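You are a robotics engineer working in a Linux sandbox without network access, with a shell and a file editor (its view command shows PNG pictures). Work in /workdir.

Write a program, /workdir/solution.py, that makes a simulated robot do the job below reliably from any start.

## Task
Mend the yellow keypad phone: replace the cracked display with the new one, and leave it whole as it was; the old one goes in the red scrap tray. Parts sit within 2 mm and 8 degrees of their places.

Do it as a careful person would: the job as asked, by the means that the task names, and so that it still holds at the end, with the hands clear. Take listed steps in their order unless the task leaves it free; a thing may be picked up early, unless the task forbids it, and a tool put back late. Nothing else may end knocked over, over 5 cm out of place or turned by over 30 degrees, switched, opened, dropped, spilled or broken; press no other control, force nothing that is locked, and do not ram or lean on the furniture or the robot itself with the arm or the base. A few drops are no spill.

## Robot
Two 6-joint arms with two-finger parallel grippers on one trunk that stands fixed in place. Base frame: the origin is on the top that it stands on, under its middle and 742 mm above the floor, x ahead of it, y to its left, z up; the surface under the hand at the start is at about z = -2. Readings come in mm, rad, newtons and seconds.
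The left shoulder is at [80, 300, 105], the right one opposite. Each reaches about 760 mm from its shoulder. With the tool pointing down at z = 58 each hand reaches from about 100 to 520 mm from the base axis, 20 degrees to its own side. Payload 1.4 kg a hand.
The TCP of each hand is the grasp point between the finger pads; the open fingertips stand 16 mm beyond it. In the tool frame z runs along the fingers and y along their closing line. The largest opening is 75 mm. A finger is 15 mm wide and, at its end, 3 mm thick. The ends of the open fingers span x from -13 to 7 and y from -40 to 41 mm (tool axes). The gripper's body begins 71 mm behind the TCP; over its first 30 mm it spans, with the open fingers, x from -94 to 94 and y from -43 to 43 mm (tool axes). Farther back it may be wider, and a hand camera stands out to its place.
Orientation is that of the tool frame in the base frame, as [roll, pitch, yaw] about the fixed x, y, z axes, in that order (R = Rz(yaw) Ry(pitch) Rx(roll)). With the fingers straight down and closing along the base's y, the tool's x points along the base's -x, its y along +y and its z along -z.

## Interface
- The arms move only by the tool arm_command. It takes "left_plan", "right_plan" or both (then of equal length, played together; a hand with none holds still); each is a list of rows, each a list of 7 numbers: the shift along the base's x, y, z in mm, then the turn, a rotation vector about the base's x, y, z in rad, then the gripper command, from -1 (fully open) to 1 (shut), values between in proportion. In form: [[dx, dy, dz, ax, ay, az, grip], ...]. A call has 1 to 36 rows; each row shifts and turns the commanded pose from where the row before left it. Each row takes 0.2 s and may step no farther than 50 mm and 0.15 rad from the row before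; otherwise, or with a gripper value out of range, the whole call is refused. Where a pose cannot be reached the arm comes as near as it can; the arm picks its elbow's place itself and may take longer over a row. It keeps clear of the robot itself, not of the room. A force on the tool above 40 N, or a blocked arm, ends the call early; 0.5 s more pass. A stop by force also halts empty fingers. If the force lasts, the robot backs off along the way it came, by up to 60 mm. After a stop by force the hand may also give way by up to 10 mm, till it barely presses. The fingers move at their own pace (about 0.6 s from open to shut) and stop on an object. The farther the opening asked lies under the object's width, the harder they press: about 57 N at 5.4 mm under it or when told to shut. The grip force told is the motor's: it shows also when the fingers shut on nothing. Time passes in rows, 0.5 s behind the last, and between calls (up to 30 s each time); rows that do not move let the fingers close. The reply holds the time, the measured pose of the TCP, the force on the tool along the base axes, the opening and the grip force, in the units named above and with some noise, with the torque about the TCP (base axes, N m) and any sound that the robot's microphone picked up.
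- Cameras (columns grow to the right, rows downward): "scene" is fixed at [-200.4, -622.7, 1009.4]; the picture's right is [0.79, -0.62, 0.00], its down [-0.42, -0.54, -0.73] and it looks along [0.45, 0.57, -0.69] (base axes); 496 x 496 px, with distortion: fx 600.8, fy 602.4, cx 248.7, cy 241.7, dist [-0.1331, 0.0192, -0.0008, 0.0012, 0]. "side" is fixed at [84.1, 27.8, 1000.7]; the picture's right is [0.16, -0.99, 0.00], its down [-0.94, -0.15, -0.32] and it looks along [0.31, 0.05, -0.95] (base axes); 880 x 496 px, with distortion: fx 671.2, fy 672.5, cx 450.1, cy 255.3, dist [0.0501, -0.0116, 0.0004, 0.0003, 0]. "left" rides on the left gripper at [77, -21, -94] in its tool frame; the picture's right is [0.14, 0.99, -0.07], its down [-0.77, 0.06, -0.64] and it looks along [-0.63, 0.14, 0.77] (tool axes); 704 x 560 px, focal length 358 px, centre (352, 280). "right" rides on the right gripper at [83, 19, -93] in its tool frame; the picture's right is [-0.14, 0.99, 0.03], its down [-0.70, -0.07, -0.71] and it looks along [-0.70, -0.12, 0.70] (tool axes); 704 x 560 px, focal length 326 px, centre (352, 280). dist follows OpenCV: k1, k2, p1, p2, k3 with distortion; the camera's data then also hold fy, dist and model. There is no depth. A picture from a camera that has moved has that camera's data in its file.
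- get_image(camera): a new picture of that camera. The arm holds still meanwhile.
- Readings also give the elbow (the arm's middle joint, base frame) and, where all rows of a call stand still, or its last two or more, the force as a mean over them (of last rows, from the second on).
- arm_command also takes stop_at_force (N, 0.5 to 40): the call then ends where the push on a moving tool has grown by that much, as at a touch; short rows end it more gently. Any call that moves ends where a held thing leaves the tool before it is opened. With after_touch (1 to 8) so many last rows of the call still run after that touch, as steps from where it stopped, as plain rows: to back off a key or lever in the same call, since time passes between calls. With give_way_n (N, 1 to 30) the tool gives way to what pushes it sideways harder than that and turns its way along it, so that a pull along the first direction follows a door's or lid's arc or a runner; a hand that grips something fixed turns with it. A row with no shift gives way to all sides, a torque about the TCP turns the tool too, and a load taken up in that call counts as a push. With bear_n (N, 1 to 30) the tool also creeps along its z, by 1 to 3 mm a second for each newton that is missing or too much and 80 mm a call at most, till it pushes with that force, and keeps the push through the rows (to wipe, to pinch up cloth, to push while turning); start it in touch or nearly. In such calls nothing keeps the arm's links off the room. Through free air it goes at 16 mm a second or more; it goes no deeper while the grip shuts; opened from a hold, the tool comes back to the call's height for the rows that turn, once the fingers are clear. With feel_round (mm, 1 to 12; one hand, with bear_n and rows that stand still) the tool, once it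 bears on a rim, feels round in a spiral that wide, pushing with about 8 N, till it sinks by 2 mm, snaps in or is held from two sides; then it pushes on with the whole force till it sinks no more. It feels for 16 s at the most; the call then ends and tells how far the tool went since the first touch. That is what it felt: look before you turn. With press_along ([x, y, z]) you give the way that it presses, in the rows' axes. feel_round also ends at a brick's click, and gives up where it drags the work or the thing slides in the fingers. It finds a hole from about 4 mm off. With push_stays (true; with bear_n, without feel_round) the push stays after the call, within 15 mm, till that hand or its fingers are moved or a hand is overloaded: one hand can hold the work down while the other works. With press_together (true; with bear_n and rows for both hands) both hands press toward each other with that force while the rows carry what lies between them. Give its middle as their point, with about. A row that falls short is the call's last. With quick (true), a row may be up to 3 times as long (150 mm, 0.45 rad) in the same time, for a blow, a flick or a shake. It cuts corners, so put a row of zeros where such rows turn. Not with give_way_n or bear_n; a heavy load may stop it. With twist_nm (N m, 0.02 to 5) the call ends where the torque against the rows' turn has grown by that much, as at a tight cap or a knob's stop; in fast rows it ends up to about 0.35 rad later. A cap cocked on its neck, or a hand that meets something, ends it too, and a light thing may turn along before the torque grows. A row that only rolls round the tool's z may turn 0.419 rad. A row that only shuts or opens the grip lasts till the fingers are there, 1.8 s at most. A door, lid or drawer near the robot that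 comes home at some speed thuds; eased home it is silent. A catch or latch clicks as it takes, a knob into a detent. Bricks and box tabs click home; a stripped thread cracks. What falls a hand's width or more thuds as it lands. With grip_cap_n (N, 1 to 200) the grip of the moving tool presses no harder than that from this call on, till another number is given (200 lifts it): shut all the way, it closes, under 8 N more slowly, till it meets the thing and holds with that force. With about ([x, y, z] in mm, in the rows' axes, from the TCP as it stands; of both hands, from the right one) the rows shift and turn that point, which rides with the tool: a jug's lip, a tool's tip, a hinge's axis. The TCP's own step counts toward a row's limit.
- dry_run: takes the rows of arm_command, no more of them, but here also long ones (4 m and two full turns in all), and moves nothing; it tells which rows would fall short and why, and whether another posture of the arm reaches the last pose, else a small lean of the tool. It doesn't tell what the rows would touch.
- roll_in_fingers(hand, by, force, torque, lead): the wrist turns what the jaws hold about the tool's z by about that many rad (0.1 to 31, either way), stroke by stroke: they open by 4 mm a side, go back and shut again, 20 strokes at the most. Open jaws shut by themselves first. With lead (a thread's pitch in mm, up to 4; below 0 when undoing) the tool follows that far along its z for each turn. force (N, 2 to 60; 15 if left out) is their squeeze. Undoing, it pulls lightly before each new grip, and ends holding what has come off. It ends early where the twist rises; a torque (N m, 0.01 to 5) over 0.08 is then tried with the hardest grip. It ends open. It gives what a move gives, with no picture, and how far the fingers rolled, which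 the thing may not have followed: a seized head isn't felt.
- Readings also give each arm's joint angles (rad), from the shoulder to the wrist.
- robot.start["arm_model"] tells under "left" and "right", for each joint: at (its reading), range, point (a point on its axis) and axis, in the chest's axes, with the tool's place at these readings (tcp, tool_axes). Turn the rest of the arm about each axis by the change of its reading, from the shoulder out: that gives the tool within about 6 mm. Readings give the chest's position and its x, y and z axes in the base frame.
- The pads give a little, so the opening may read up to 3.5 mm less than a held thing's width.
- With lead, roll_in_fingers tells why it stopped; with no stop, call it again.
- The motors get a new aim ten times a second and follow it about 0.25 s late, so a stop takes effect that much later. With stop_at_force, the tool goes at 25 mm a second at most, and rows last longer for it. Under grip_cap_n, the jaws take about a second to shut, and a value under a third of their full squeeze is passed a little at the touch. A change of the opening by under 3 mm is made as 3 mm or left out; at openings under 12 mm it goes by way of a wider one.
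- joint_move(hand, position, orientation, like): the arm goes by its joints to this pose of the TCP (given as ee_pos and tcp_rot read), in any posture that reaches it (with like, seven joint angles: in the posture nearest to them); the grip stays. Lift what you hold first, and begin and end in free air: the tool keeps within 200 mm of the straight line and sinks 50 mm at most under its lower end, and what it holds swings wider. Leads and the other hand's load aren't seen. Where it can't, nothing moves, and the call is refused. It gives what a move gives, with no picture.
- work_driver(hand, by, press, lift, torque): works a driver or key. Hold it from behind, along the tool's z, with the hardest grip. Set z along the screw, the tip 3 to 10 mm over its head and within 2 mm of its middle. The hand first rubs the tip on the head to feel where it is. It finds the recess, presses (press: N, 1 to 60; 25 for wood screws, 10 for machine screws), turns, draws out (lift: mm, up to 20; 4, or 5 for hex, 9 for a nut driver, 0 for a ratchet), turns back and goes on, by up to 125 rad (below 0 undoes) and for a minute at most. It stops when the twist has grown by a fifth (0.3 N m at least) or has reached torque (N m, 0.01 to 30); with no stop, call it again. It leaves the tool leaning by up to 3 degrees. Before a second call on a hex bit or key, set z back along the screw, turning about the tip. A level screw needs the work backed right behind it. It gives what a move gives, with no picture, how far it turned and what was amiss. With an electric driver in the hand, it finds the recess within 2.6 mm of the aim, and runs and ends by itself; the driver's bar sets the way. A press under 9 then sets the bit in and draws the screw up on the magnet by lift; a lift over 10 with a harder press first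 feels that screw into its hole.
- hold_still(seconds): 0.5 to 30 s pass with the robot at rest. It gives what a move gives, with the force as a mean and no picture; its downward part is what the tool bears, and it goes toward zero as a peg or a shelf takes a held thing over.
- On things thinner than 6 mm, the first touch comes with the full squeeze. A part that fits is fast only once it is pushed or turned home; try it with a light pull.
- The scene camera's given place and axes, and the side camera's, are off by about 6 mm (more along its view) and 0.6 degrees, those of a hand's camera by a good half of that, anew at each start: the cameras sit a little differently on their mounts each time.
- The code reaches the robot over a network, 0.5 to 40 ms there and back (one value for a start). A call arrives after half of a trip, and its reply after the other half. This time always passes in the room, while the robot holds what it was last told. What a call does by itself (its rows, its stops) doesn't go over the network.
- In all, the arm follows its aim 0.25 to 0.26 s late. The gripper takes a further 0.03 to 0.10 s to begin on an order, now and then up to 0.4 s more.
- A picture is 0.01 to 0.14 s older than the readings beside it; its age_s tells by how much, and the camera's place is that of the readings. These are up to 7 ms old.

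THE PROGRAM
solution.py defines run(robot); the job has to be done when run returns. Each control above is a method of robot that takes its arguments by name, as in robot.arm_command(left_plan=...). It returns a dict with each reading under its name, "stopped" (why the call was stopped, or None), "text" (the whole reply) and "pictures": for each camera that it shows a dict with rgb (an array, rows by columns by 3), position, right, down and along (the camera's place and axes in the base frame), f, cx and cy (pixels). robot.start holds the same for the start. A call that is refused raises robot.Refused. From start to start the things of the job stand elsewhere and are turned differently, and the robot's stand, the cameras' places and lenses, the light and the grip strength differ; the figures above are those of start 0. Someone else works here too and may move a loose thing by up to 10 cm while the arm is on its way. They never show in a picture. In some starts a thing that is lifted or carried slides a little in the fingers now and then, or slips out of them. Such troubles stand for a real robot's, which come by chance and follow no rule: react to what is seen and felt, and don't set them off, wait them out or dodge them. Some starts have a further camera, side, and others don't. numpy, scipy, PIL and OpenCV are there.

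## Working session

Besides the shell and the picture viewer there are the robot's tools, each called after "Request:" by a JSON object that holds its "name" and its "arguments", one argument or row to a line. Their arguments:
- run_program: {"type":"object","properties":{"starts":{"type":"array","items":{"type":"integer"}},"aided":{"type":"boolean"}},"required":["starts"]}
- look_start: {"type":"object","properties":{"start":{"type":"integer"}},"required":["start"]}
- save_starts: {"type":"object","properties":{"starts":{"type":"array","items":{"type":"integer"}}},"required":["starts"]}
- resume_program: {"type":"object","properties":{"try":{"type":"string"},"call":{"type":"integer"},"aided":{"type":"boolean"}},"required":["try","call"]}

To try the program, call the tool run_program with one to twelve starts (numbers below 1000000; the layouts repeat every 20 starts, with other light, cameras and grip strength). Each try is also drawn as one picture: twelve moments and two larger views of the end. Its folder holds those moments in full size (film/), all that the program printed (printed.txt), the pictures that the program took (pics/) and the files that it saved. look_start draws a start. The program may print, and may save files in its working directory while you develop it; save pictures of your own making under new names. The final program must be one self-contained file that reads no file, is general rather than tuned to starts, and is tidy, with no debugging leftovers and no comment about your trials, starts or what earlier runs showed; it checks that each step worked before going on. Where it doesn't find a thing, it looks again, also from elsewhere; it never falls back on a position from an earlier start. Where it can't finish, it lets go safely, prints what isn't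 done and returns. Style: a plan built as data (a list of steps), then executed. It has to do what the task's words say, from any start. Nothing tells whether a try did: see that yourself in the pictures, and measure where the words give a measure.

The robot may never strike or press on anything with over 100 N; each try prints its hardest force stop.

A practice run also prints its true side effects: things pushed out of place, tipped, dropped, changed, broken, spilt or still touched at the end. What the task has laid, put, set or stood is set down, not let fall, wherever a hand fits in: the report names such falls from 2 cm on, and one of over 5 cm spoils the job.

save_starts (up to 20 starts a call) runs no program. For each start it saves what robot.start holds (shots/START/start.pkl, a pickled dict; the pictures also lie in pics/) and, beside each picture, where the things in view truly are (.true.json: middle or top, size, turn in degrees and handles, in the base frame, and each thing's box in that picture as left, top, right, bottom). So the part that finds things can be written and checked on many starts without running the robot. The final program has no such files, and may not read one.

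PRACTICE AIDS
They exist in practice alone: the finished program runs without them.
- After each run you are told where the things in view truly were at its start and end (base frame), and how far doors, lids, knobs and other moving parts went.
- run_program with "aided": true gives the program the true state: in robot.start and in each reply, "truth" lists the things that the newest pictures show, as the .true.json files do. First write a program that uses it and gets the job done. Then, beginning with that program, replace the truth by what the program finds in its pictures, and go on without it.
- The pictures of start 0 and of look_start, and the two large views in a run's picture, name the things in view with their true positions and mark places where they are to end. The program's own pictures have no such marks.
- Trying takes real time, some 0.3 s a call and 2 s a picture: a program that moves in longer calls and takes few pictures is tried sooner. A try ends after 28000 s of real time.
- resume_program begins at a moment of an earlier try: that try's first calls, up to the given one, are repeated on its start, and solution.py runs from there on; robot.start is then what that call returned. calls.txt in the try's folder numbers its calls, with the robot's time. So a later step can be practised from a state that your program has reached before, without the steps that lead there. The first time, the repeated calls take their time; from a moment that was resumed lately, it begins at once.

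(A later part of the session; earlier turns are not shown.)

```bash
cd /workdir && ls && ls src tmp runs | head -120 && cat src/vis0.py
```

```text
ba.py
dev.py
fake.py
mont.py
pics
plot.py
runs
shots
solution.py
src
start0
tmp
runs:
002_start0
003_start0
004_start0
005_start0
005_start1
005_start2
006_start0
006_start1
007_start0
008_start0
009_start0
010_start0
011_start0
012_start0
013_start0
014_start0
015_start0
016_start0
017_start0
018_start0
019_start0
020_start0
021_start0
022_start0
023_start0
023_start1
023_start12
023_start14
023_start15
023_start3
023_start4
023_start6
023_start8
023_start9
024_start12
024_start17
024_start3

src:
arm0.py
ex2.py
ex3.py
ex4.py
ex5.py
ex6.py
ex7.py
kin.py
logw.py
mod0.py
vis0.py

tmp:
a.py
all_scene.png
all_side.png
b.py
discs.py
fing.py
jig.py
m.png
m2.png
p.png
import numpy as np, cv2
from scipy.spatial.transform import Rotation as Rot

def rv(v): return cv2.Rodrigues(np.asarray(v,float))[0]
def vec(R): return Rot.from_matrix(R).as_rotvec()
def pose(p=(0,0,0),R=None):
    T=np.eye(4); T[:3,3]=p
    if R is not None: T[:3,:3]=R if np.ndim(R)==2 else rv(R)
    return T
def inv(T): return np.linalg.inv(T)
def apply(T,X): return np.asarray(X,float)@T[:3,:3].T+T[:3,3]
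def twist(T): return np.r_[T[:3,3],vec(T[:3,:3])]
def untwist(x): return pose(x[:3],x[3:])
def cam_pose(p): return pose(p['position'],Rot.from_matrix(np.array([p['right'],p['down'],p['along']]).T).as_matrix())
def tool_pose(r,h): return pose(r[h+'_ee_pos'],Rot.from_euler('xyz',r[h+'_tcp_rot']).as_matrix())

def prism(outline,z0,z1):
    o=np.asarray(outline,float)
    return np.vstack([np.c_[o,np.full(len(o),z)] for z in (z0,z1)])
def box(x0,x1,y0,y1,z0,z1,r=0):
    if not r: return prism([(x0,y0),(x1,y0),(x1,y1),(x0,y1)],z0,z1)
    a=np.linspace(0,np.pi/2,6)
    return prism([(x+r*np.cos(t+k*np.pi/2),y+r*np.sin(t+k*np.pi/2)) for k,(x,y) in enumerate([(x1-r,y1-r),(x0+r,y1-r),(x0+r,y0+r),(x1-r,y0+r)]) for t in a],z0,z1)
def disc(x,y,r,z0,z1):
    a=np.arange(20)*np.pi/10
    return prism(np.c_[x+r*np.cos(a),y+r*np.sin(a)],z0,z1)

PALETTE=dict(table=(85,130,103),blue=(30,58,115),steel=(150,155,155),black=(36,38,40),yellow=(180,140,25),finger=(48,50,50),
  mat=(118,124,136),white=(185,190,188),orange=(165,100,40),dot=(50,140,95),red=(140,45,35),pcb=(25,85,45),gold=(190,160,70),bright=(130,150,135),cell=(30,55,110),rib=(85,90,100))

class View:
    def __init__(s,pic):
        s.rgb=pic['rgb']; s.f=float(pic['f']); s.c=np.array([pic['cx'],pic['cy']])-.5
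        s.im=cv2.GaussianBlur(s.rgb.astype(np.float32),(0,0),.7)
        s.h,s.w=s.rgb.shape[:2]
    def project(s,X): return X[:,:2]/np.maximum(X[:,2:],1)*s.f+s.c
    def sample(s,uv): return cv2.remap(s.im,uv[...,0].astype(np.float32),uv[...,1].astype(np.float32),cv2.INTER_LINEAR,borderMode=cv2.BORDER_REPLICATE)

def outlines(view,scene,ground='table',gap=4.,palette=PALETTE):
    """scene: [(solids, camera_from_body)], drawn in order; solid = (vertices, colour, weight)"""
    ids=np.zeros((view.h,view.w),np.uint8); cols=[palette[ground]]; rows=[]
    for b,(solids,T) in enumerate(scene):
        base=0
        for V,col,wt in solids:
            X=apply(T,V); uv=view.project(X); cols.append(palette[col]); k=len(cols)-1
            i=cv2.convexHull(uv.astype(np.float32),returnPoints=False)[:,0]; j=np.roll(i,-1)
            cv2.fillConvexPoly(ids,np.round(uv[i]*16).astype(np.int32),k,cv2.LINE_8,4)
            if wt and X[:,2].min()>15:
                d=uv[j]-uv[i]; ln=np.hypot(*d.T)+1e-9; cum=np.r_[0,np.cumsum(ln)]
                n=int(np.clip(cum[-1]/gap,12,400)); a=(np.arange(n)+.5)*cum[-1]/n
                e=np.searchsorted(cum,a)-1; t=(a-cum[e])/ln[e]
                t=t*X[i[e],2]/(t*X[i[e],2]+(1-t)*X[j[e],2])
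                P=V[i[e]]*(1-t[:,None])+V[j[e]]*t[:,None]
                rows.append(dict(P=P,uv=view.project(apply(T,P)),n=np.c_[d[e,1],-d[e,0]]/ln[e,None],id=np.full(n,k),body=np.full(n,b),w=np.full(n,float(wt)),i=i[e]+base,j=j[e]+base,t=t))
            base+=len(V)
    E={k:np.concatenate([r[k] for r in rows]) for k in rows[0]}
    def at(o):
        q=np.round(E['uv']+o*E['n']).astype(int)
        return ids[np.clip(q[:,1],0,view.h-1),np.clip(q[:,0],0,view.w-1)]
    out=at(2.)
    ok=(at(-1.)==E['id'])&(at(-2.5)<=E['id'])&(out<E['id'])&(at(3.5)<E['id'])&(E['uv']>4).all(1)&(E['uv']<(view.w-5,view.h-5)).all(1)
    lc=np.log(np.array(cols,float)+12)
    E['e']=lc[out]-lc[E['id']]; E['out']=out
    ok&=np.linalg.norm(E['e'],axis=1)>.25
    return {k:v[ok] for k,v in E.items()},ids
def pick(E,m): return {k:v[m] for k,v in E.items()}
CHROMA=np.eye(3)-.5/3
def unit(e):
    e=e@CHROMA; return e/np.linalg.norm(e,axis=-1,keepdims=True)
def peaks(view,E,R):
    o=np.arange(-R-2,R+3.); tg=E['n'][:,::-1]*(1,-1)
    uv=E['uv'][:,None]+o[None,:,None]*E['n'][:,None]
    pr=sum(view.sample(uv+k*tg[:,None]) for k in (-1.3,0,1.3))/3
    g=np.linalg.norm(pr[:,2:]-pr[:,:-2],axis=2)
    lg=np.log(pr+12); c=(lg[:,4:]-lg[:,:-4])@CHROMA
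    along=np.einsum('nkc,nc->nk',c,unit(E['e'])); cos=along/(np.linalg.norm(c,axis=2)+1e-6)
    size=np.linalg.norm(E['e']@CHROMA,axis=1)[:,None]
    a,b,d=g[:,:-2],g[:,1:-1],g[:,2:]
    q=((b>=a)&(b>d)&(b>5))*np.clip((along-.04)/np.minimum(.45*size,.3),0,1)*np.clip((cos-.2)/.5,0,1)
    off=o[2:-2]+np.clip(.5*(a-d)/np.minimum(a-2*b+d,-1e-6),-.5,.5)
    return off,q
def jacobian(view,T,E):
    X=apply(T,E['P']); uv=view.project(X); n=E['n']
    g=np.c_[n,-(n*X[:,:2]).sum(1)/X[:,2]]*view.f/X[:,2:]
    return ((uv-E['uv'])*n).sum(1),g,X
def solve(view,E,off,q,T,T0,info,sigmas,frame):
    """frame: camera_from_frame in which the correction to T0 is expressed"""
    Fi=inv(frame); ar=np.arange(len(q))
    for sg in sigmas:
        d,g,X=jacobian(view,T,E); g=g@frame[:3,:3]; J=np.c_[g,np.cross(apply(Fi,X),g)]
        w=q/(1+((off-d[:,None])/sg)**2)**2; k=w.argmax(1); w=w[ar,k]; r=off[ar,k]-d
        W=w*E['w']/max(sg,1.)**2
        H=J.T@(J*W[:,None])+info
        x=np.linalg.solve(H,J.T@(W*r)-info@twist(Fi@T@inv(T0)@frame))
        T=frame@untwist(x)@Fi@T
    return T,r-J@x,q[ar,k],H
def search(view,E,R,turns=(0,),zooms=(1,),step=2):
    lg=np.log(cv2.GaussianBlur(view.im,(0,0),1.3)+12)
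    G=np.dstack([cv2.Sobel(lg,-1,1,0),cv2.Sobel(lg,-1,0,1)])/8
    c=E['uv'].mean(0); rel=E['uv']-c
    moves=[(rel@rv([0,0,a])[:2,:2].T*z-rel) for a in turns for z in zooms]
    n=R//step; m=int(np.abs(moves).max()/step)+1; pad=(n+m)*step
    G=np.pad(G,((pad,pad),(pad,pad),(0,0)))
    k=(E['n'][:,:,None]*(unit(E['e'])@CHROMA)[:,None]).reshape(-1,6).astype(np.float32)
    score=np.zeros((len(moves),2*n+1,2*n+1),np.float32); sh=np.round(np.array(moves)/step).astype(int)+m
    for i,(u,v) in enumerate(np.round(E['uv']).astype(int)):
        s=np.clip(G[v:v+2*pad+1:step,u:u+2*pad+1:step]@k[i]/.05-.1,0,1)*E['w'][i]
        for h,(a,b) in enumerate(sh[:,i]): score[h]+=s[b:b+2*n+1,a:a+2*n+1]
    h,b,a=np.unravel_index(score.argmax(),score.shape)
    return moves[h]+(np.array([a,b])-n)*step,score.max()/E['w'].sum()
def fit(view,scene,which,frame,sig,reach=0,turns=(0,),zooms=(1,),ground='table',palette=PALETTE,start=None):
    T0=scene[which][1]; T=T0 if start is None else start; scene=list(scene); info=np.diag(1/np.array(sig,float)**2)
    def edges(gap=4.):
        scene[which]=(scene[which][0],T); E,_=outlines(view,scene,ground,gap,palette); return pick(E,E['body']==which)
    if reach:
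        E=edges(6.)
        if len(E['w'])<8: return T,0,E
        mv,sc=search(view,E,reach,turns,zooms)
        T=solve(view,E,(mv*E['n']).sum(1)[:,None],np.full((len(mv),1),1e5),T,T0,info,[1e3]*4,frame)[0]
    for R,sigmas in ((7,(6,4,3,2,2)),(4,(2,1.5,1.2,1.2))):
        E=edges()
        if len(E['w'])<8: return T,0,E
        off,q=peaks(view,E,R); T,r,qq,H=solve(view,E,off,q,T,T0,info,sigmas,frame)
    E['r']=r; E['q']=qq; E['at']=view.project(apply(T,E['P']))+r[:,None]*E['n']
    return T,np.average((np.abs(r)<1)&(qq>.3),weights=E['w']),E
```

```bash
cd /workdir && cat src/mod0.py src/arm0.py src/logw.py src/ex6.py dev.py ba.py mont.py fake.py
```

```text
PAR=dict(px0=-76.,px1=83.,py=45.,pz=8.,pr=8.,dx0=-67.,dx1=74.,dy=36.2,dr=4.,dz=8.6,nx=57.5,ny=27.5,nz=24.,nl=14.,
 cx=55.,cy=23.5,cz0=26.,cz1=40.,cr=9.,hx=42.,hy=-11.,hr=3.3,ax0=61.,ax1=76.,ay=10.,az=20.,
 # finger A (y<0) and B
 tx=8.3,tz=13.7,ty=2.2,bx=-5.7,bz=15.5,kx=-47.,kz=-43.,ux=6.2,uz=15.7,
 Ax=9.5,Ay=7.5,Az=-15.,Cx=9.8,Cy=21.6,Cz=-50.,Bx=8.2,By=8.3,Bz=-12.3,Dx=8.7,Dy=23.9,Dz=-50.,fx=11.,fz=-57.,iy=0.)
PAR.update(px0=-79.75, px1=79.65, py=45.31, pz=10.05, pr=5.83, dx0=-71.0, dx1=71.0, dy=36.45, dr=3.82, dz=11.16, nx=59.32, ny=27.79, nz=27.48, nl=16.17, cy=23.54, cz0=25.59, cz1=39.81, cr=8.03, hx=42.13, hy=-10.95, hr=3.25,ax1=79.,ay=11.)
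def jig_model(p):
    S=[(box(p['px0'],p['px1'],-p['py'],p['py'],0,p['pz'],p['pr']),'blue',1)]
    S+=[(disc(x,y,p['dr'],p['pz'],p['dz']),'steel',2) for x in (p['dx0'],p['dx1']) for y in (-p['dy'],p['dy'])]
    S+=[(prism([(p['ax0'],p['ay']),(p['ax0'],-p['ay']),(p['ax1'],0)],p['pz'],p['az']),'yellow',0)]
    S+=[(box(p['nx']-p['nl'],p['nx'],-p['ny'],p['ny'],p['pz'],p['nz']),'black',.5),(box(-50,50,-20,20,p['pz'],p['nz']),'black',0),(box(-p['nx'],-p['nx']+p['nl'],-p['ny'],p['ny'],p['pz'],p['nz']),'black',1)]
    return S
def cover_model(p):
    return [(box(-p['cx'],p['cx'],-p['cy'],p['cy'],p['cz0'],p['cz1'],p['cr']),'yellow',1),(disc(p['hx'],p['hy'],p['hr'],p['cz1'],p['cz1']),'black',1)]
def finger_model(p,opening,hand='left',wt=1):
    S=[]
    for sg,a,c in ((-1,'A','C'),(1,'B','D')):
        sg*=1 if hand=='left' else -1
        tip=np.array([p['tx'],p['iy'],p['tz']]); back=np.array([p['bx'],p['iy'],p['bz']]); root=np.array([p['kx'],p['iy'],p['kz']]); front=np.array([p['fx'],0,p['fz']])
        bend=np.array([p[a+'x'],p[a+'y'],p[a+'z']]); b2=np.array([p[c+'x'],p[c+'y'],p[c+'z']])
        m1=tip+.33*(front-tip); m2=back+.3*(root-back)
        for V,w in (([tip,tip+(0,p['ty'],0),(p['ux'],p['iy'],p['uz']),(p['ux'],p['ty'],p['uz']),back,bend,m1,m2],wt),([bend,m1,m2,b2,front,root],wt),([b2+(0,0,4),front+(0,0,5),root+(3,0,4),(16,36,-66),(16,-3,-66),(-60,-3,-60),(-60,36,-60)],0)):
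            S.append(((np.array(V,float)+(0,opening/2,0))*(1,sg,1),'finger',w))
    S.append((box(-80,22,-60,60,-85,-62),'finger',0))
    return S
import pickle
DOWN=np.diag([-1.,1,-1])
SLACK=np.array([10,24,18,19,21,14])/1000
WOBBLE=SLACK*[1,1,-1,1,1,1]
np.set_printoptions(precision=2,suppress=True,linewidth=200)
class Arm:
    def __init__(s,robot,hand):
        s.robot,s.hand=robot,hand
        m=robot.start['arm_model'][hand]
        s.idx=[i for i,r in enumerate(m['range']) if r[1]>r[0]]
        c=np.array(robot.start['chest position'])
        s.at=np.array(m['at'])[s.idx]; s.rng=np.array(m['range'])[s.idx]
        s.pt=np.array(m['point'])[s.idx]+c; s.ax=np.array(m['axis'])[s.idx]
        s.ax/=np.linalg.norm(s.ax,axis=1)[:,None]
        s.home=pose(np.array(m['tcp'])+c,Rot.from_matrix(np.array(m['tool_axes']).T).as_matrix())
        s.take(robot.start); s.aim=s.read; s.gap=75. if s.r[hand+'_grip_force']<1 else 0.
    def take(s,r):
        s.r=r; s.read=tool_pose(r,s.hand); s.q=s.ik(s.read,np.array(r[s.hand+'_joint angles'])[s.idx]); s.opening=r[s.hand+'_opening']; s.force=np.array(r[s.hand+'_contact_force'])
    def fk(s,q,jac=False):
        R=np.eye(3); t=np.zeros(3); A=[];P=[]
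        for a,p,d in zip(s.ax,s.pt,q-s.at):
            A.append(R@a);P.append(R@p+t)
            Q=rv(a*d); t=t+R@(p-Q@p); R=R@Q
        T=pose(t,R)@s.home
        if not jac: return T
        A=np.array(A)
        return T,np.vstack([np.cross(A,T[:3,3]-np.array(P)).T,A.T])
    def ik(s,T,q=None):
        q=s.q if q is None else q
        for i in range(30):
            T0,J=s.fk(q,True); e=gap(T,T0)
            if np.abs(e[:3]).max()<1e-3 and np.abs(e[3:]).max()<1e-5: break
            d=np.linalg.lstsq(J,e,rcond=None)[0]; q=q+d*min(1,0.3/np.abs(d).max())
        return q
    def play(s,qs,**kw):
        R=[]
        for q in qs:
            assert (q>s.rng[:,0]).all() and (q<s.rng[:,1]).all(),q
            T=s.fk(q); d=gap(T,s.aim); s.aim=T; n=int(max(np.linalg.norm(d[:3])/49,np.linalg.norm(d[3:])/.148))+1
            R+=[[*map(float,d/n),1-s.gap/37.5]]*n
        for i in range(0,len(R),36):
            rows=R[i:i+36]
            s.take(s.robot.arm_command(**{s.hand+'_plan':rows},**kw))
            extra=[l for l in s.r['text'].split('\n') if not l.startswith(('time','left','right','chest'))]
            if extra or s.r['stopped']: print('!!',s.r['stopped'],extra)
            if s.r['stopped']: s.aim=s.read; return
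    def line(s,T,step=20,frm=None):
        A=s.aim if frm is None else frm; d=gap(T,A); n=int(max(1,np.ceil(np.linalg.norm(d[:3])/step),np.ceil(np.linalg.norm(d[3:])/.08)))
        q=s.q; out=[]
        for k in np.arange(1,n+1)/n: q=s.ik(shift(A,d*k),q); out.append(q)
        return out
    def go(s,T,step=20,**kw): s.play(s.line(T,step),**kw)
    def settle(s,T,step=20,hi=1.4,lo=.7,n=10,gain=.7):
        qs=s.line(T,step); q=qs[-1]
        s.play(qs+[q+a*(-1)**i*WOBBLE for i,a in enumerate(np.linspace(hi,lo,n)) for _ in (0,1)]+[q])
        s.aim=shift(s.aim,gain*gap(s.read,s.aim))
    def grip(s,width,cap=200,rows=1):
        s.gap=width; s.play([s.ik(s.aim)]*rows,grip_cap_n=cap)
def gap(A,B): return np.r_[A[:3,3]-B[:3,3],vec(A[:3,:3]@B[:3,:3].T)]
def shift(T,d): return pose(T[:3,3]+d[:3],rv(d[3:])@T[:3,:3])
def deg(d): return np.r_[d[:3],np.degrees(d[3:])]
def scaled(S,k,wt=1): return [(V*k,c,w*wt) for V,c,w in S]
class Rig:
    def __init__(s,robot):
        s.robot=robot; s.arm=Arm(robot,'left'); s.k=.993; s.TJ=pose((360,244,-2),(0,0,np.radians(4)))
        s.err=np.array([1.2,-2.8,-.3,-.026,-.056,-.057]); s.M=MOUNT0; s.extra=[]; s.held=[]
    def tool(s): return inv(s.TJ)@shift(s.arm.read,s.err)
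    def look(s,tag='',fix=True):
        r=s.robot.get_image(camera='left'); v=View(r['pictures']['left']); q=0
        if fix:
            sc=[(scaled(jig_model(PAR),s.k)+s.extra,s.M@inv(s.tool()))]+[(m,s.M@T) for m,T in s.held]+[(finger_model(PAR,s.arm.opening,wt=0),s.M)]
            T,q,E=fit(v,sc,0,s.M,[5,5,5,.03,.03,.03],reach=24,turns=(-.02,0,.02),zooms=(.97,1,1.03))
            if q>.5: s.err=gap(s.TJ@inv(T)@s.M,s.arm.read)
        s.robot.note(tag=tag,tool=s.tool(),M=s.M,opening=s.arm.opening,k=s.k)
        print(tag,round(q,2),deg(gap(s.tool(),pose(R=DOWN))),'err',deg(s.err),'F',s.arm.force,s.arm.opening,s.arm.r['left_grip_force'])
        if tag: 
            for t in r.get('truth',[]):
                if 'centre' in t and t['centre'][1]>-40 and t['name'] not in('leaflet',):
                    d=(t['centre'],t['size'],t['yaw'],t['tilt'],t['foot_top_z'])
                    if SEEN.get(t['name'])!=d: SEEN[t['name']]=d; print('      ',t['name'],*d)
        return v
    def at(s,x,y,z,yaw=0,pitch=0):
        T=s.TJ@pose((x,y,z),rv([0,0,yaw])@rv([0,-pitch,0])@DOWN)@pose((0,0,-15.7))
        return pose(T[:3,3]-s.err[:3],rv(-s.err[3:])@T[:3,:3])
    def servo(s,*a,n=2,**k):
        for i in range(n): s.arm.settle(s.at(*a),**k); s.look()
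SEEN={}
MOUNT0=untwist(np.array([6.213673677743275, 0.8998149702169995, 123.24305874775236, 0.6115578641508971, 0.4511310386206924, -1.3807380700943006]))
def wiggle(a,T,n,hi=1.4,lo=1.4,**kw):
    A=a.aim; d=gap(T,A); q=a.q; qs=[]
    for i,amp in enumerate(np.linspace(hi,lo,n)):
        q=a.ik(shift(A,d*min(1,(i+1)/max(1,n-2))),q); qs+=[q+amp*(-1)**i*WOBBLE]*2
    a.play(qs+[q],**kw)
def cmd(g,T):
    T=g.TJ@T
    return pose(T[:3,3]-g.err[:3],rv(-g.err[3:])@T[:3,:3])
def about(c,r,d): return pose(np.array(c)+d,np.radians(r))@pose(-np.array(c,float))
class Logged:
    def __init__(s,robot):
        s._r=robot; s.start=robot.start; s.Refused=robot.Refused; s.log=[('start',{},s._slim(robot.start))]
    def _slim(s,r):
        return {k:(v if k!='pictures' else {c:{a:b for a,b in q.items() if a!='rgb'} for c,q in v.items()}) for k,v in r.items()}
    def __getattr__(s,n):
        f=getattr(s._r,n)
        def g(**k):
            r=f(**k); s.log.append((n,k,s._slim(r))); return r
        return g
    def note(s,**k): s.log.append(('note',k,{}))
    def save(s): pickle.dump(s.log,open('log.pkl','wb'))
def run(robot):
    robot=Logged(robot)
    try: main(robot)
    finally: robot.save()
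def main(robot):
    a=Arm(robot,'left'); th={t['name']:t for t in robot.start['truth'] if 'centre' in t}
    def look(tag): robot.get_image(camera='left'); robot.note(tag=tag)
    def frame(n): t=th[n]; return pose((*t['centre'][:2],t['foot_top_z'][1]),(0,0,np.radians(t['yaw']+90)))
    def at(F,x,y,z,yaw=0,pitch=0):
        for p in np.arange(pitch,1,.02):
            T=F@pose((x,y,z),rv([0,0,yaw])@rv([0,-p,0])@DOWN)@pose((0,0,-15.7)); q=a.ik(T)
            if np.abs(gap(T,a.fk(q))).max()<.01 and (q>a.rng[:,0]+.1).all() and (q<a.rng[:,1]-.1).all(): return T
    def go(T):
        q0=a.ik(a.aim); q1=a.ik(T); n=int(np.abs(q1-q0).max()/.06)+2
        a.play(np.linspace(q0,q1,n+1)[1:])
    for w in (45,15): a.grip(w); look(f'open{w}')
    P=frame('yellow phone cover'); a.gap=75
    for i,p in enumerate(((20,0,70),(20,40,60,.4),(20,-30,50,-.6),(20,0,40,0,.25))):
        go(at(P,*p)); look(f'jig{i}')
    a.gap=16; T=at(P,0,0,30); go(T); q=a.ik(T); rng=np.random.default_rng(0)
    for s in (1,-1,1,-1): a.play([q+s*2.5*WOBBLE]*3); robot.note(tag='band',q=q,sg=s)
    for i in range(5):
        T=at(P,*(rng.normal(size=3)*2+(0,0,25))); a.settle(T,gain=0); robot.note(tag='settle',q=a.ik(T))
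    look('near')
    for A,m in ((1.5,2),(2,2)):
        u=q.copy()
        for i in range(6):
            a.play([u-A*WOBBLE]*m+[u+A*WOBBLE]*3+[u]); robot.note(tag='cycle',q=q,u=u.copy(),A=A); u+=q-a.q
    a.settle(at(P,0,0,12),gain=0); look('near')
    wiggle(a,at(P,0,0,-9),10,lo=1.); look('touch'); wiggle(a,at(P,0,0,20),4)
    a.gap=75; a.settle(at(P,0,0,15),gain=0); look('near'); a.settle(at(P,0,0,-9),step=4,gain=0); look('low'); a.grip(0,25); look('grip'); a.grip(75); a.go(at(P,0,0,60),6)
    for i,x in enumerate((-43,39)): a.settle(at(P,x,0,12),gain=0,n=6); look(f'end{i}')
    a.go(at(P,0,0,60))
    R=frame('red scrap tray'); R[:3,:3]=np.eye(3); go(at(R,-60,0,90)); look('tray0'); go(at(R,0,0,45)); look('tray1'); go(at(P,20,0,60))
    D=frame('new display'); go(at(D,-70,0,80)); look('mat0'); go(at(D,-150,0,60)); look('mat1'); a.gap=50; T=at(D,0,0,35); go(T); look('disp0')
    q=a.ik(T)
    for s in (1,-1,1,-1): a.play([q+s*2.5*WOBBLE]*3); robot.note(tag='band2',q=q,sg=s)
    for i in range(3): a.settle(at(D,0,0,15),gain=0); robot.note(tag='settle2',q=a.ik(a.aim))
    look('disp1')
import sys,glob,json,os; sys.path[:0]=['/workdir/src','/workdir']
import numpy as np, pickle, cv2
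from plot import *
from mont import mont
np.set_printoptions(precision=3,suppress=True,linewidth=200)
def load(run,start='*'):
    d=glob.glob(f'/workdir/runs/{run:03d}_start{start}')[0]
    L=pickle.load(open(d+'/log.pkl','rb'))
    files={c:sorted(glob.glob(f'{d}/pics/*_{c}.png'),key=lambda f:int(os.path.basename(f).split('_')[0])) for c in ('left','right','scene','side')}
    for n,k,r in L:
        for c,p in r.get('pictures',{}).items():
            p['file']=files[c].pop(0) if files[c] else None
    return L
def rgb(p): return cv2.imread(p['file'])[:,:,::-1].copy()
def zoom(im,box,s,gamma=1.0,step=20,flip=False):
    """im rgb; box x0,y0,x1,y1; ticks in picture coordinates"""
    x0,y0,x1,y1=box
    c=cv2.resize(im[y0:y1,x0:x1,::-1],None,fx=s,fy=s,interpolation=cv2.INTER_CUBIC)
    c=(255*(c/255.)**gamma).astype(np.uint8)
    for x in range(-(-x0//step)*step,x1,step):
        cv2.putText(c,str(x),(int((x-x0+.5)*s)-12,12),0,.4,(0,0,255))
        for y in range(-(-y0//step)*step,y1,step):
            cv2.drawMarker(c,(int((x-x0+.5)*s),int((y-y0+.5)*s)),(0,0,255),cv2.MARKER_CROSS,5)
    for y in range(-(-y0//step)*step,y1,step): cv2.putText(c,str(y),(0,int((y-y0+.5)*s)+4),0,.4,(0,0,255))
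    return c
def draw(view,Es,box=None,s=2,gamma=.75):
    if box is None:
        uv=np.vstack([E['uv'] for E in Es]); box=(max(0,int(uv[:,0].min())-15),max(0,int(uv[:,1].min())-15),min(view.w,int(uv[:,0].max())+15),min(view.h,int(uv[:,1].max())+15))
    x0,y0,x1,y1=box
    c=cv2.resize(view.rgb[y0:y1,x0:x1,::-1],None,fx=s,fy=s,interpolation=cv2.INTER_CUBIC); c=(255*(c/255.)**gamma).astype(np.uint8)
    for E in Es:
        if 'r' in E: P=E['at']-E['r'][:,None]*E['n']; good=(abs(E['r'])<1)&(E['q']>.3)
        else: P=E['uv']; good=np.ones(len(P),bool)
        for p,g in zip(P,good): cv2.circle(c,tuple(np.round(((p-(x0,y0)+.5)*s-.5)*16).astype(int)),20,(0,255,0) if g else (0,0,255),-1,cv2.LINE_AA,4)
    return c
def starts(run): return sorted(int(d.split('start')[1]) for d in glob.glob(f'/workdir/runs/{run:03d}_start*'))
from dev import *
def bundle(G,obs,PAR,names,scene_of,its=6,prior=3.,verbose=True,first=None):
    """obs: dicts with v, T (list of body poses cam_from_body; body 0 is fitted), scene_of(o,PAR)->scene"""
    fit,jacobian,twist,inv,untwist=[G[k] for k in 'fit jacobian twist inv untwist'.split()]
    P0=dict(PAR); n=len(names)
    for it in range(its):
        H=np.eye(n)/prior**2; b=-np.array([PAR[k]-P0[k] for k in names])/prior**2; sc=[]; back=[]
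        for o in obs:
            S=scene_of(o,PAR); w_=o.get('which',0); sig=np.array(o.get('sig',[30,30,30,.1,.1,.1]))
            t,q,E=fit(o['v'],S,w_,np.eye(4),sig,ground=o.get('ground','table'),**(first if it==0 and first else {})); o['E']=E; o['T']=t; o['q']=q; sc.append(q)
            if q<.25: continue
            d,g,X=jacobian(o['v'],t,dict(E,uv=E['at'])); gb=g@t[:3,:3]
            V=np.vstack([m[0] for m in S[w_][0]]); A=np.zeros((len(d),n))
            for a,nm in enumerate(names):
                dV=(np.vstack([m[0] for m in scene_of(o,{**PAR,nm:PAR[nm]+1e-3})[w_][0]])-V)/1e-3
                A[:,a]=(gb*(dV[E['i']]*(1-E['t'][:,None])+dV[E['j']]*E['t'][:,None])).sum(1)
            B=np.c_[g,np.cross(X,g)]; w=E['w']*E['q']/(1+(E['r']/(4 if it<its/2 else 1.2))**2)**2
            Hb=np.linalg.inv(B.T@(B*w[:,None])+np.diag(sig**-2.)); C=A.T@(B*w[:,None])
            H+=A.T@(A*w[:,None])-C@Hb@C.T; b+=-A.T@(w*d)+C@Hb@B.T@(w*d); back.append((o,Hb,C,B.T@(w*d)))
        x=np.linalg.solve(H,b)
        for a,nm in enumerate(names): PAR[nm]+=x[a]
        for o,Hb,C,g in back: o['T']=untwist(-Hb@(g+C.T@x))@o['T']
        if verbose: print(it,round(np.mean(sc),3),round(np.min(sc),3))
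    sd=np.sqrt(np.diag(np.linalg.inv(H)))
    print(', '.join(f'{k}={PAR[k]:.2f}' for k in names)); print('sd',np.round(sd,2))
import cv2, numpy as np, sys
def mont(files,out,cols=3,scale=1.0,flip=True,crop=None):
    ims=[]
    for f in files:
        im=cv2.imread(f) if isinstance(f,str) else f
        if flip: im=im[::-1,::-1].copy()
        if crop: im=im[crop[1]:crop[3],crop[0]:crop[2]].copy()
        if scale!=1: im=cv2.resize(im,None,fx=scale,fy=scale,interpolation=cv2.INTER_AREA if scale<1 else cv2.INTER_CUBIC)
        if isinstance(f,str): cv2.putText(im,f.split('/')[-1][:-4],(5,18),0,0.6,(0,0,255),2)
        ims.append(im)
    h=max(i.shape[0] for i in ims); w=max(i.shape[1] for i in ims)
    ims=[cv2.copyMakeBorder(i,0,h-i.shape[0],0,w-i.shape[1],0) for i in ims]
    while len(ims)%cols: ims.append(np.zeros_like(ims[0]))
    cv2.imwrite(out,np.vstack([np.hstack(ims[j:j+cols]) for j in range(0,len(ims),cols)]))
if __name__=='__main__':
    mont(sys.argv[5:],sys.argv[1],int(sys.argv[2]),float(sys.argv[3]),int(sys.argv[4]))
from dev import *
class Fake:
    class Refused(Exception): pass
    def __init__(s,n,G):
        s.G=G; s.start=pickle.load(open(f'shots/{n}/start.pkl','rb')); s.start['truth']=[]
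        for f in glob.glob(f'shots/{n}/pics/*.true.json'):
            j=json.load(open(f)); s.start['truth']+=(j if isinstance(j,list) else j['things'])
        s.r=dict(s.start,pictures={},text='time',stopped=None); s.T=G['tool_pose'](s.r,'left'); s.a=G['Arm'](s,'left'); s.t=0
    def arm_command(s,left_plan,**k):
        G=s.G; s.t+=.2*len(left_plan)+.5
        for r in np.array(left_plan):
            assert np.linalg.norm(r[:3])<50 and np.linalg.norm(r[3:6])<.15,r
            s.T=G['shift'](s.T,r[:6]); s.a.q=s.a.ik(s.T)
        q=np.zeros(7); q[s.a.idx]=s.a.q
        s.r=dict(s.r,left_ee_pos=s.T[:3,3],left_tcp_rot=G['Rot'].from_matrix(s.T[:3,:3]).as_euler('xyz')); s.r['left_joint angles']=q; return s.r
    def get_image(s,camera): return dict(pictures={camera:s.start['pictures'][camera]})
if __name__=='__main__':
    G={}; exec(open('solution.py').read(),G)
    for n in range(20):
        f=Fake(n,G)
        try: G['run'](f); print(n,round(f.t),end='; ')
        except Exception as e: print(n,repr(e))
    os.remove('log.pkl')
```

```bash
cd /workdir && cat tmp/jig.py tmp/fing.py plot.py; ls runs/023_start1/pics | head -40; python mont.py tmp/m.png 5 0.5 1 $(ls runs/023_start1/pics/*_left.png | sort -V)
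```

```text
from ba import *
exec(open('src/vis0.py').read()+open('src/mod0.py').read())
L=load(3); obs=[]; TJ=pose((360,244,-2),(0,0,np.radians(4)))
s=L[0][2]; p=s['pictures']['left']; p['rgb']=rgb(p)
M=fit(View(p),[(finger_model(PAR,75),inv(cam_pose(p))@tool_pose(s,'left'))],0,np.eye(4),[3,3,5,.005,.005,.005],reach=40,zooms=(.95,1,1.05),ground='bright')[0]
for i in (13,14,15,16,17,18,19,20,23,24):
    r=L[i][2]; p=r['pictures']['left']; p['rgb']=rgb(p)
    obs.append(dict(v=View(p),T=inv(cam_pose(p))@TJ,T0=inv(cam_pose(p))@TJ))
sc=lambda o,P:[(jig_model(P)+cover_model(P),o['T']),(finger_model(P,75,wt=0),M)]
bundle(globals(),obs,PAR,'px0 px1 py pz pr dx0 dx1 dy dr dz nx ny nz nl cy cz0 cz1 cr hx hy hr'.split(),sc,10,first=dict(reach=70,turns=(-.06,-.03,0,.03,.06),zooms=(.96,1,1.04,1.08)))
for o in obs: print(twist(inv(o['T0'])@o['T']),o['q'])
mont([draw(o['v'],[o['E']],s=1.8) for o in [obs[i] for i in (1,3,4,5,6,7,8,9)]],'tmp/m.png',3,1,True)
from dev import *
exec(open('src/vis0.py').read()+open('src/mod0.py').read())
obs=[]
for i in range(20):
    s=pickle.load(open(f'shots/{i}/start.pkl','rb'))
    for h in ('left','right'):
        p=s['pictures'][h]; obs.append(dict(v=View(p),h=h,op=75,key=(i,h),T0=inv(cam_pose(p))@tool_pose(s,h)))
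L=load(3)
for _,_,r in L[-4:-1]:
    p=r['pictures']['left']; p['rgb']=rgb(p); obs.append(dict(v=View(p),h='left',op=r['left_opening'],key=(0,'left'),T0=obs[0]['T0']))
for o,op in zip(obs[-3:],(56.25,37.5,18.75)): o['op']=op
keys=sorted({o['key'] for o in obs}); T={o['key']:None for o in obs}
names='tx tz ty bx bz kx ux uz Ax Ay Az Cx Cy Bx By Bz Dx Dy iy'.split(); P0=dict(PAR)
sig=np.array([3.5,3.5,5,.006,.006,.006])
for it in range(8):
    n=len(names); H=np.zeros((n+6*len(keys),)*2); b=np.zeros(len(H)); sc=[]
    for o in obs:
        M=finger_model(PAR,o['op'],o['h'])
        t,q,E=fit(o['v'],[(M,o['T0'])],0,np.eye(4),sig,reach=40 if it<4 else 0,zooms=(.92,.96,1,1.04,1.08),ground='bright',start=T[o['key']]); o['E']=E; sc.append(q)
        if o['op']==75: T[o['key']]=t
        t=T[o['key']]; E2=dict(E,uv=E['at']); d,g,X=jacobian(o['v'],t,E2)
        V=np.vstack([m[0] for m in M]); J=np.zeros((len(d),len(H))); gb=g@t[:3,:3]
        for a,nm in enumerate(names):
            dV=(np.vstack([m[0] for m in finger_model({**PAR,nm:PAR[nm]+1e-3},o['op'],o['h'])])-V)/1e-3
            J[:,a]=(gb*(dV[E['i']]*(1-E['t'][:,None])+dV[E['j']]*E['t'][:,None])).sum(1)
        k=n+6*keys.index(o['key']); J[:,k:k+6]=np.c_[g,np.cross(X,g)]
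        w=E['q']/(1+(E['r']/(3 if it<3 else 1))**2)**2*2
        H+=J.T@(J*w[:,None]); b-=J.T@(w*d)
        if o['op']==75: H[k:k+6,k:k+6]+=np.diag(sig**-2); b[k:k+6]-=twist(t@inv(o['T0']))/sig**2
    for a,nm in enumerate(names): H[a,a]+=1/25; b[a]-=(PAR[nm]-P0[nm])/25
    x=np.linalg.solve(H,b)
    for a,nm in enumerate(names): PAR[nm]+=x[a]
    for a,k in enumerate(keys): T[k]=untwist(x[n+6*a:n+6*a+6])@T[k]
    print(it,np.mean(sc),np.min(sc))
print({k:round(float(PAR[k]),2) for k in names}); print(np.sqrt(np.diag(np.linalg.inv(H))[:n]))
D=np.array([twist(T[o['key']]@inv(o['T0'])) for o in obs[:40]]); print(D.mean(0),D.std(0),abs(D).max(0),D[0]); print(np.round(sc,2))
mont([draw(o['v'],[o['E']],(40,190,680,520),1) for o in obs[:6]+obs[-3:]],'tmp/m.png',3,1,False)
import cv2, numpy as np
COL=[(200,0,0),(0,0,220),(0,150,0),(200,0,200),(0,150,200),(100,100,100),(150,150,0)]
def panel(series,title='',w=420,h=300,line=True):
    im=np.full((h,w,3),255,np.uint8)
    xs=np.concatenate([np.asarray(s[0],float) for s in series]); ys=np.concatenate([np.asarray(s[1],float) for s in series])
    x0,x1,y0,y1=np.nanmin(xs),np.nanmax(xs)+1e-9,np.nanmin(ys),np.nanmax(ys)+1e-9
    f=lambda x,y:(int(45+(x-x0)/(x1-x0)*(w-55)),int(h-22-(y-y0)/(y1-y0)*(h-42)))
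    def ticks(a,b):
        st=10**np.floor(np.log10((b-a)/3)); st*=5 if (b-a)/st>15 else 2 if (b-a)/st>7 else 1
        return np.arange(np.ceil(a/st),b/st)*st
    for t in ticks(x0,x1): cv2.line(im,f(t,y0),f(t,y1),(225,225,225)); cv2.putText(im,'%.4g'%t,(f(t,y0)[0]-12,h-6),0,.35,(0,0,0))
    for t in ticks(y0,y1): cv2.line(im,f(x0,t),f(x1,t),(225,225,225)); cv2.putText(im,'%.4g'%t,(1,f(x0,t)[1]+4),0,.35,(0,0,0))
    for k,s in enumerate(series):
        P=[f(x,y) for x,y in zip(*s) if np.isfinite(y)]
        for p in P: cv2.circle(im,p,2,COL[k%7],-1)
        if line: cv2.polylines(im,[np.array(P)],False,COL[k%7],1,cv2.LINE_AA)
    cv2.putText(im,title,(50,14),0,.45,(0,0,0))
    return im
def grid(ps,out,cols=3):
    ps=list(ps)
    while len(ps)%cols: ps.append(np.full_like(ps[0],255))
    cv2.imwrite(out,np.vstack([np.hstack(ps[j:j+cols]) for j in range(0,len(ps),cols)]))
000_left.json
000_left.png
000_right.json
000_right.png
000_scene.json
000_scene.png
000_side.json
000_side.png
002_left.json
002_left.png
004_left.json
004_left.png
006_left.json
006_left.png
009_left.json
009_left.png
011_left.json
011_left.png
014_left.json
014_left.png
029_left.json
029_left.png
048_left.json
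048_left.png
050_left.json
050_left.png
054_left.json
054_left.png
057_left.json
057_left.png
059_left.json
059_left.png
064_left.json
064_left.png
067_left.json
067_left.png
070_left.json
070_left.png
073_left.json
073_left.png
```

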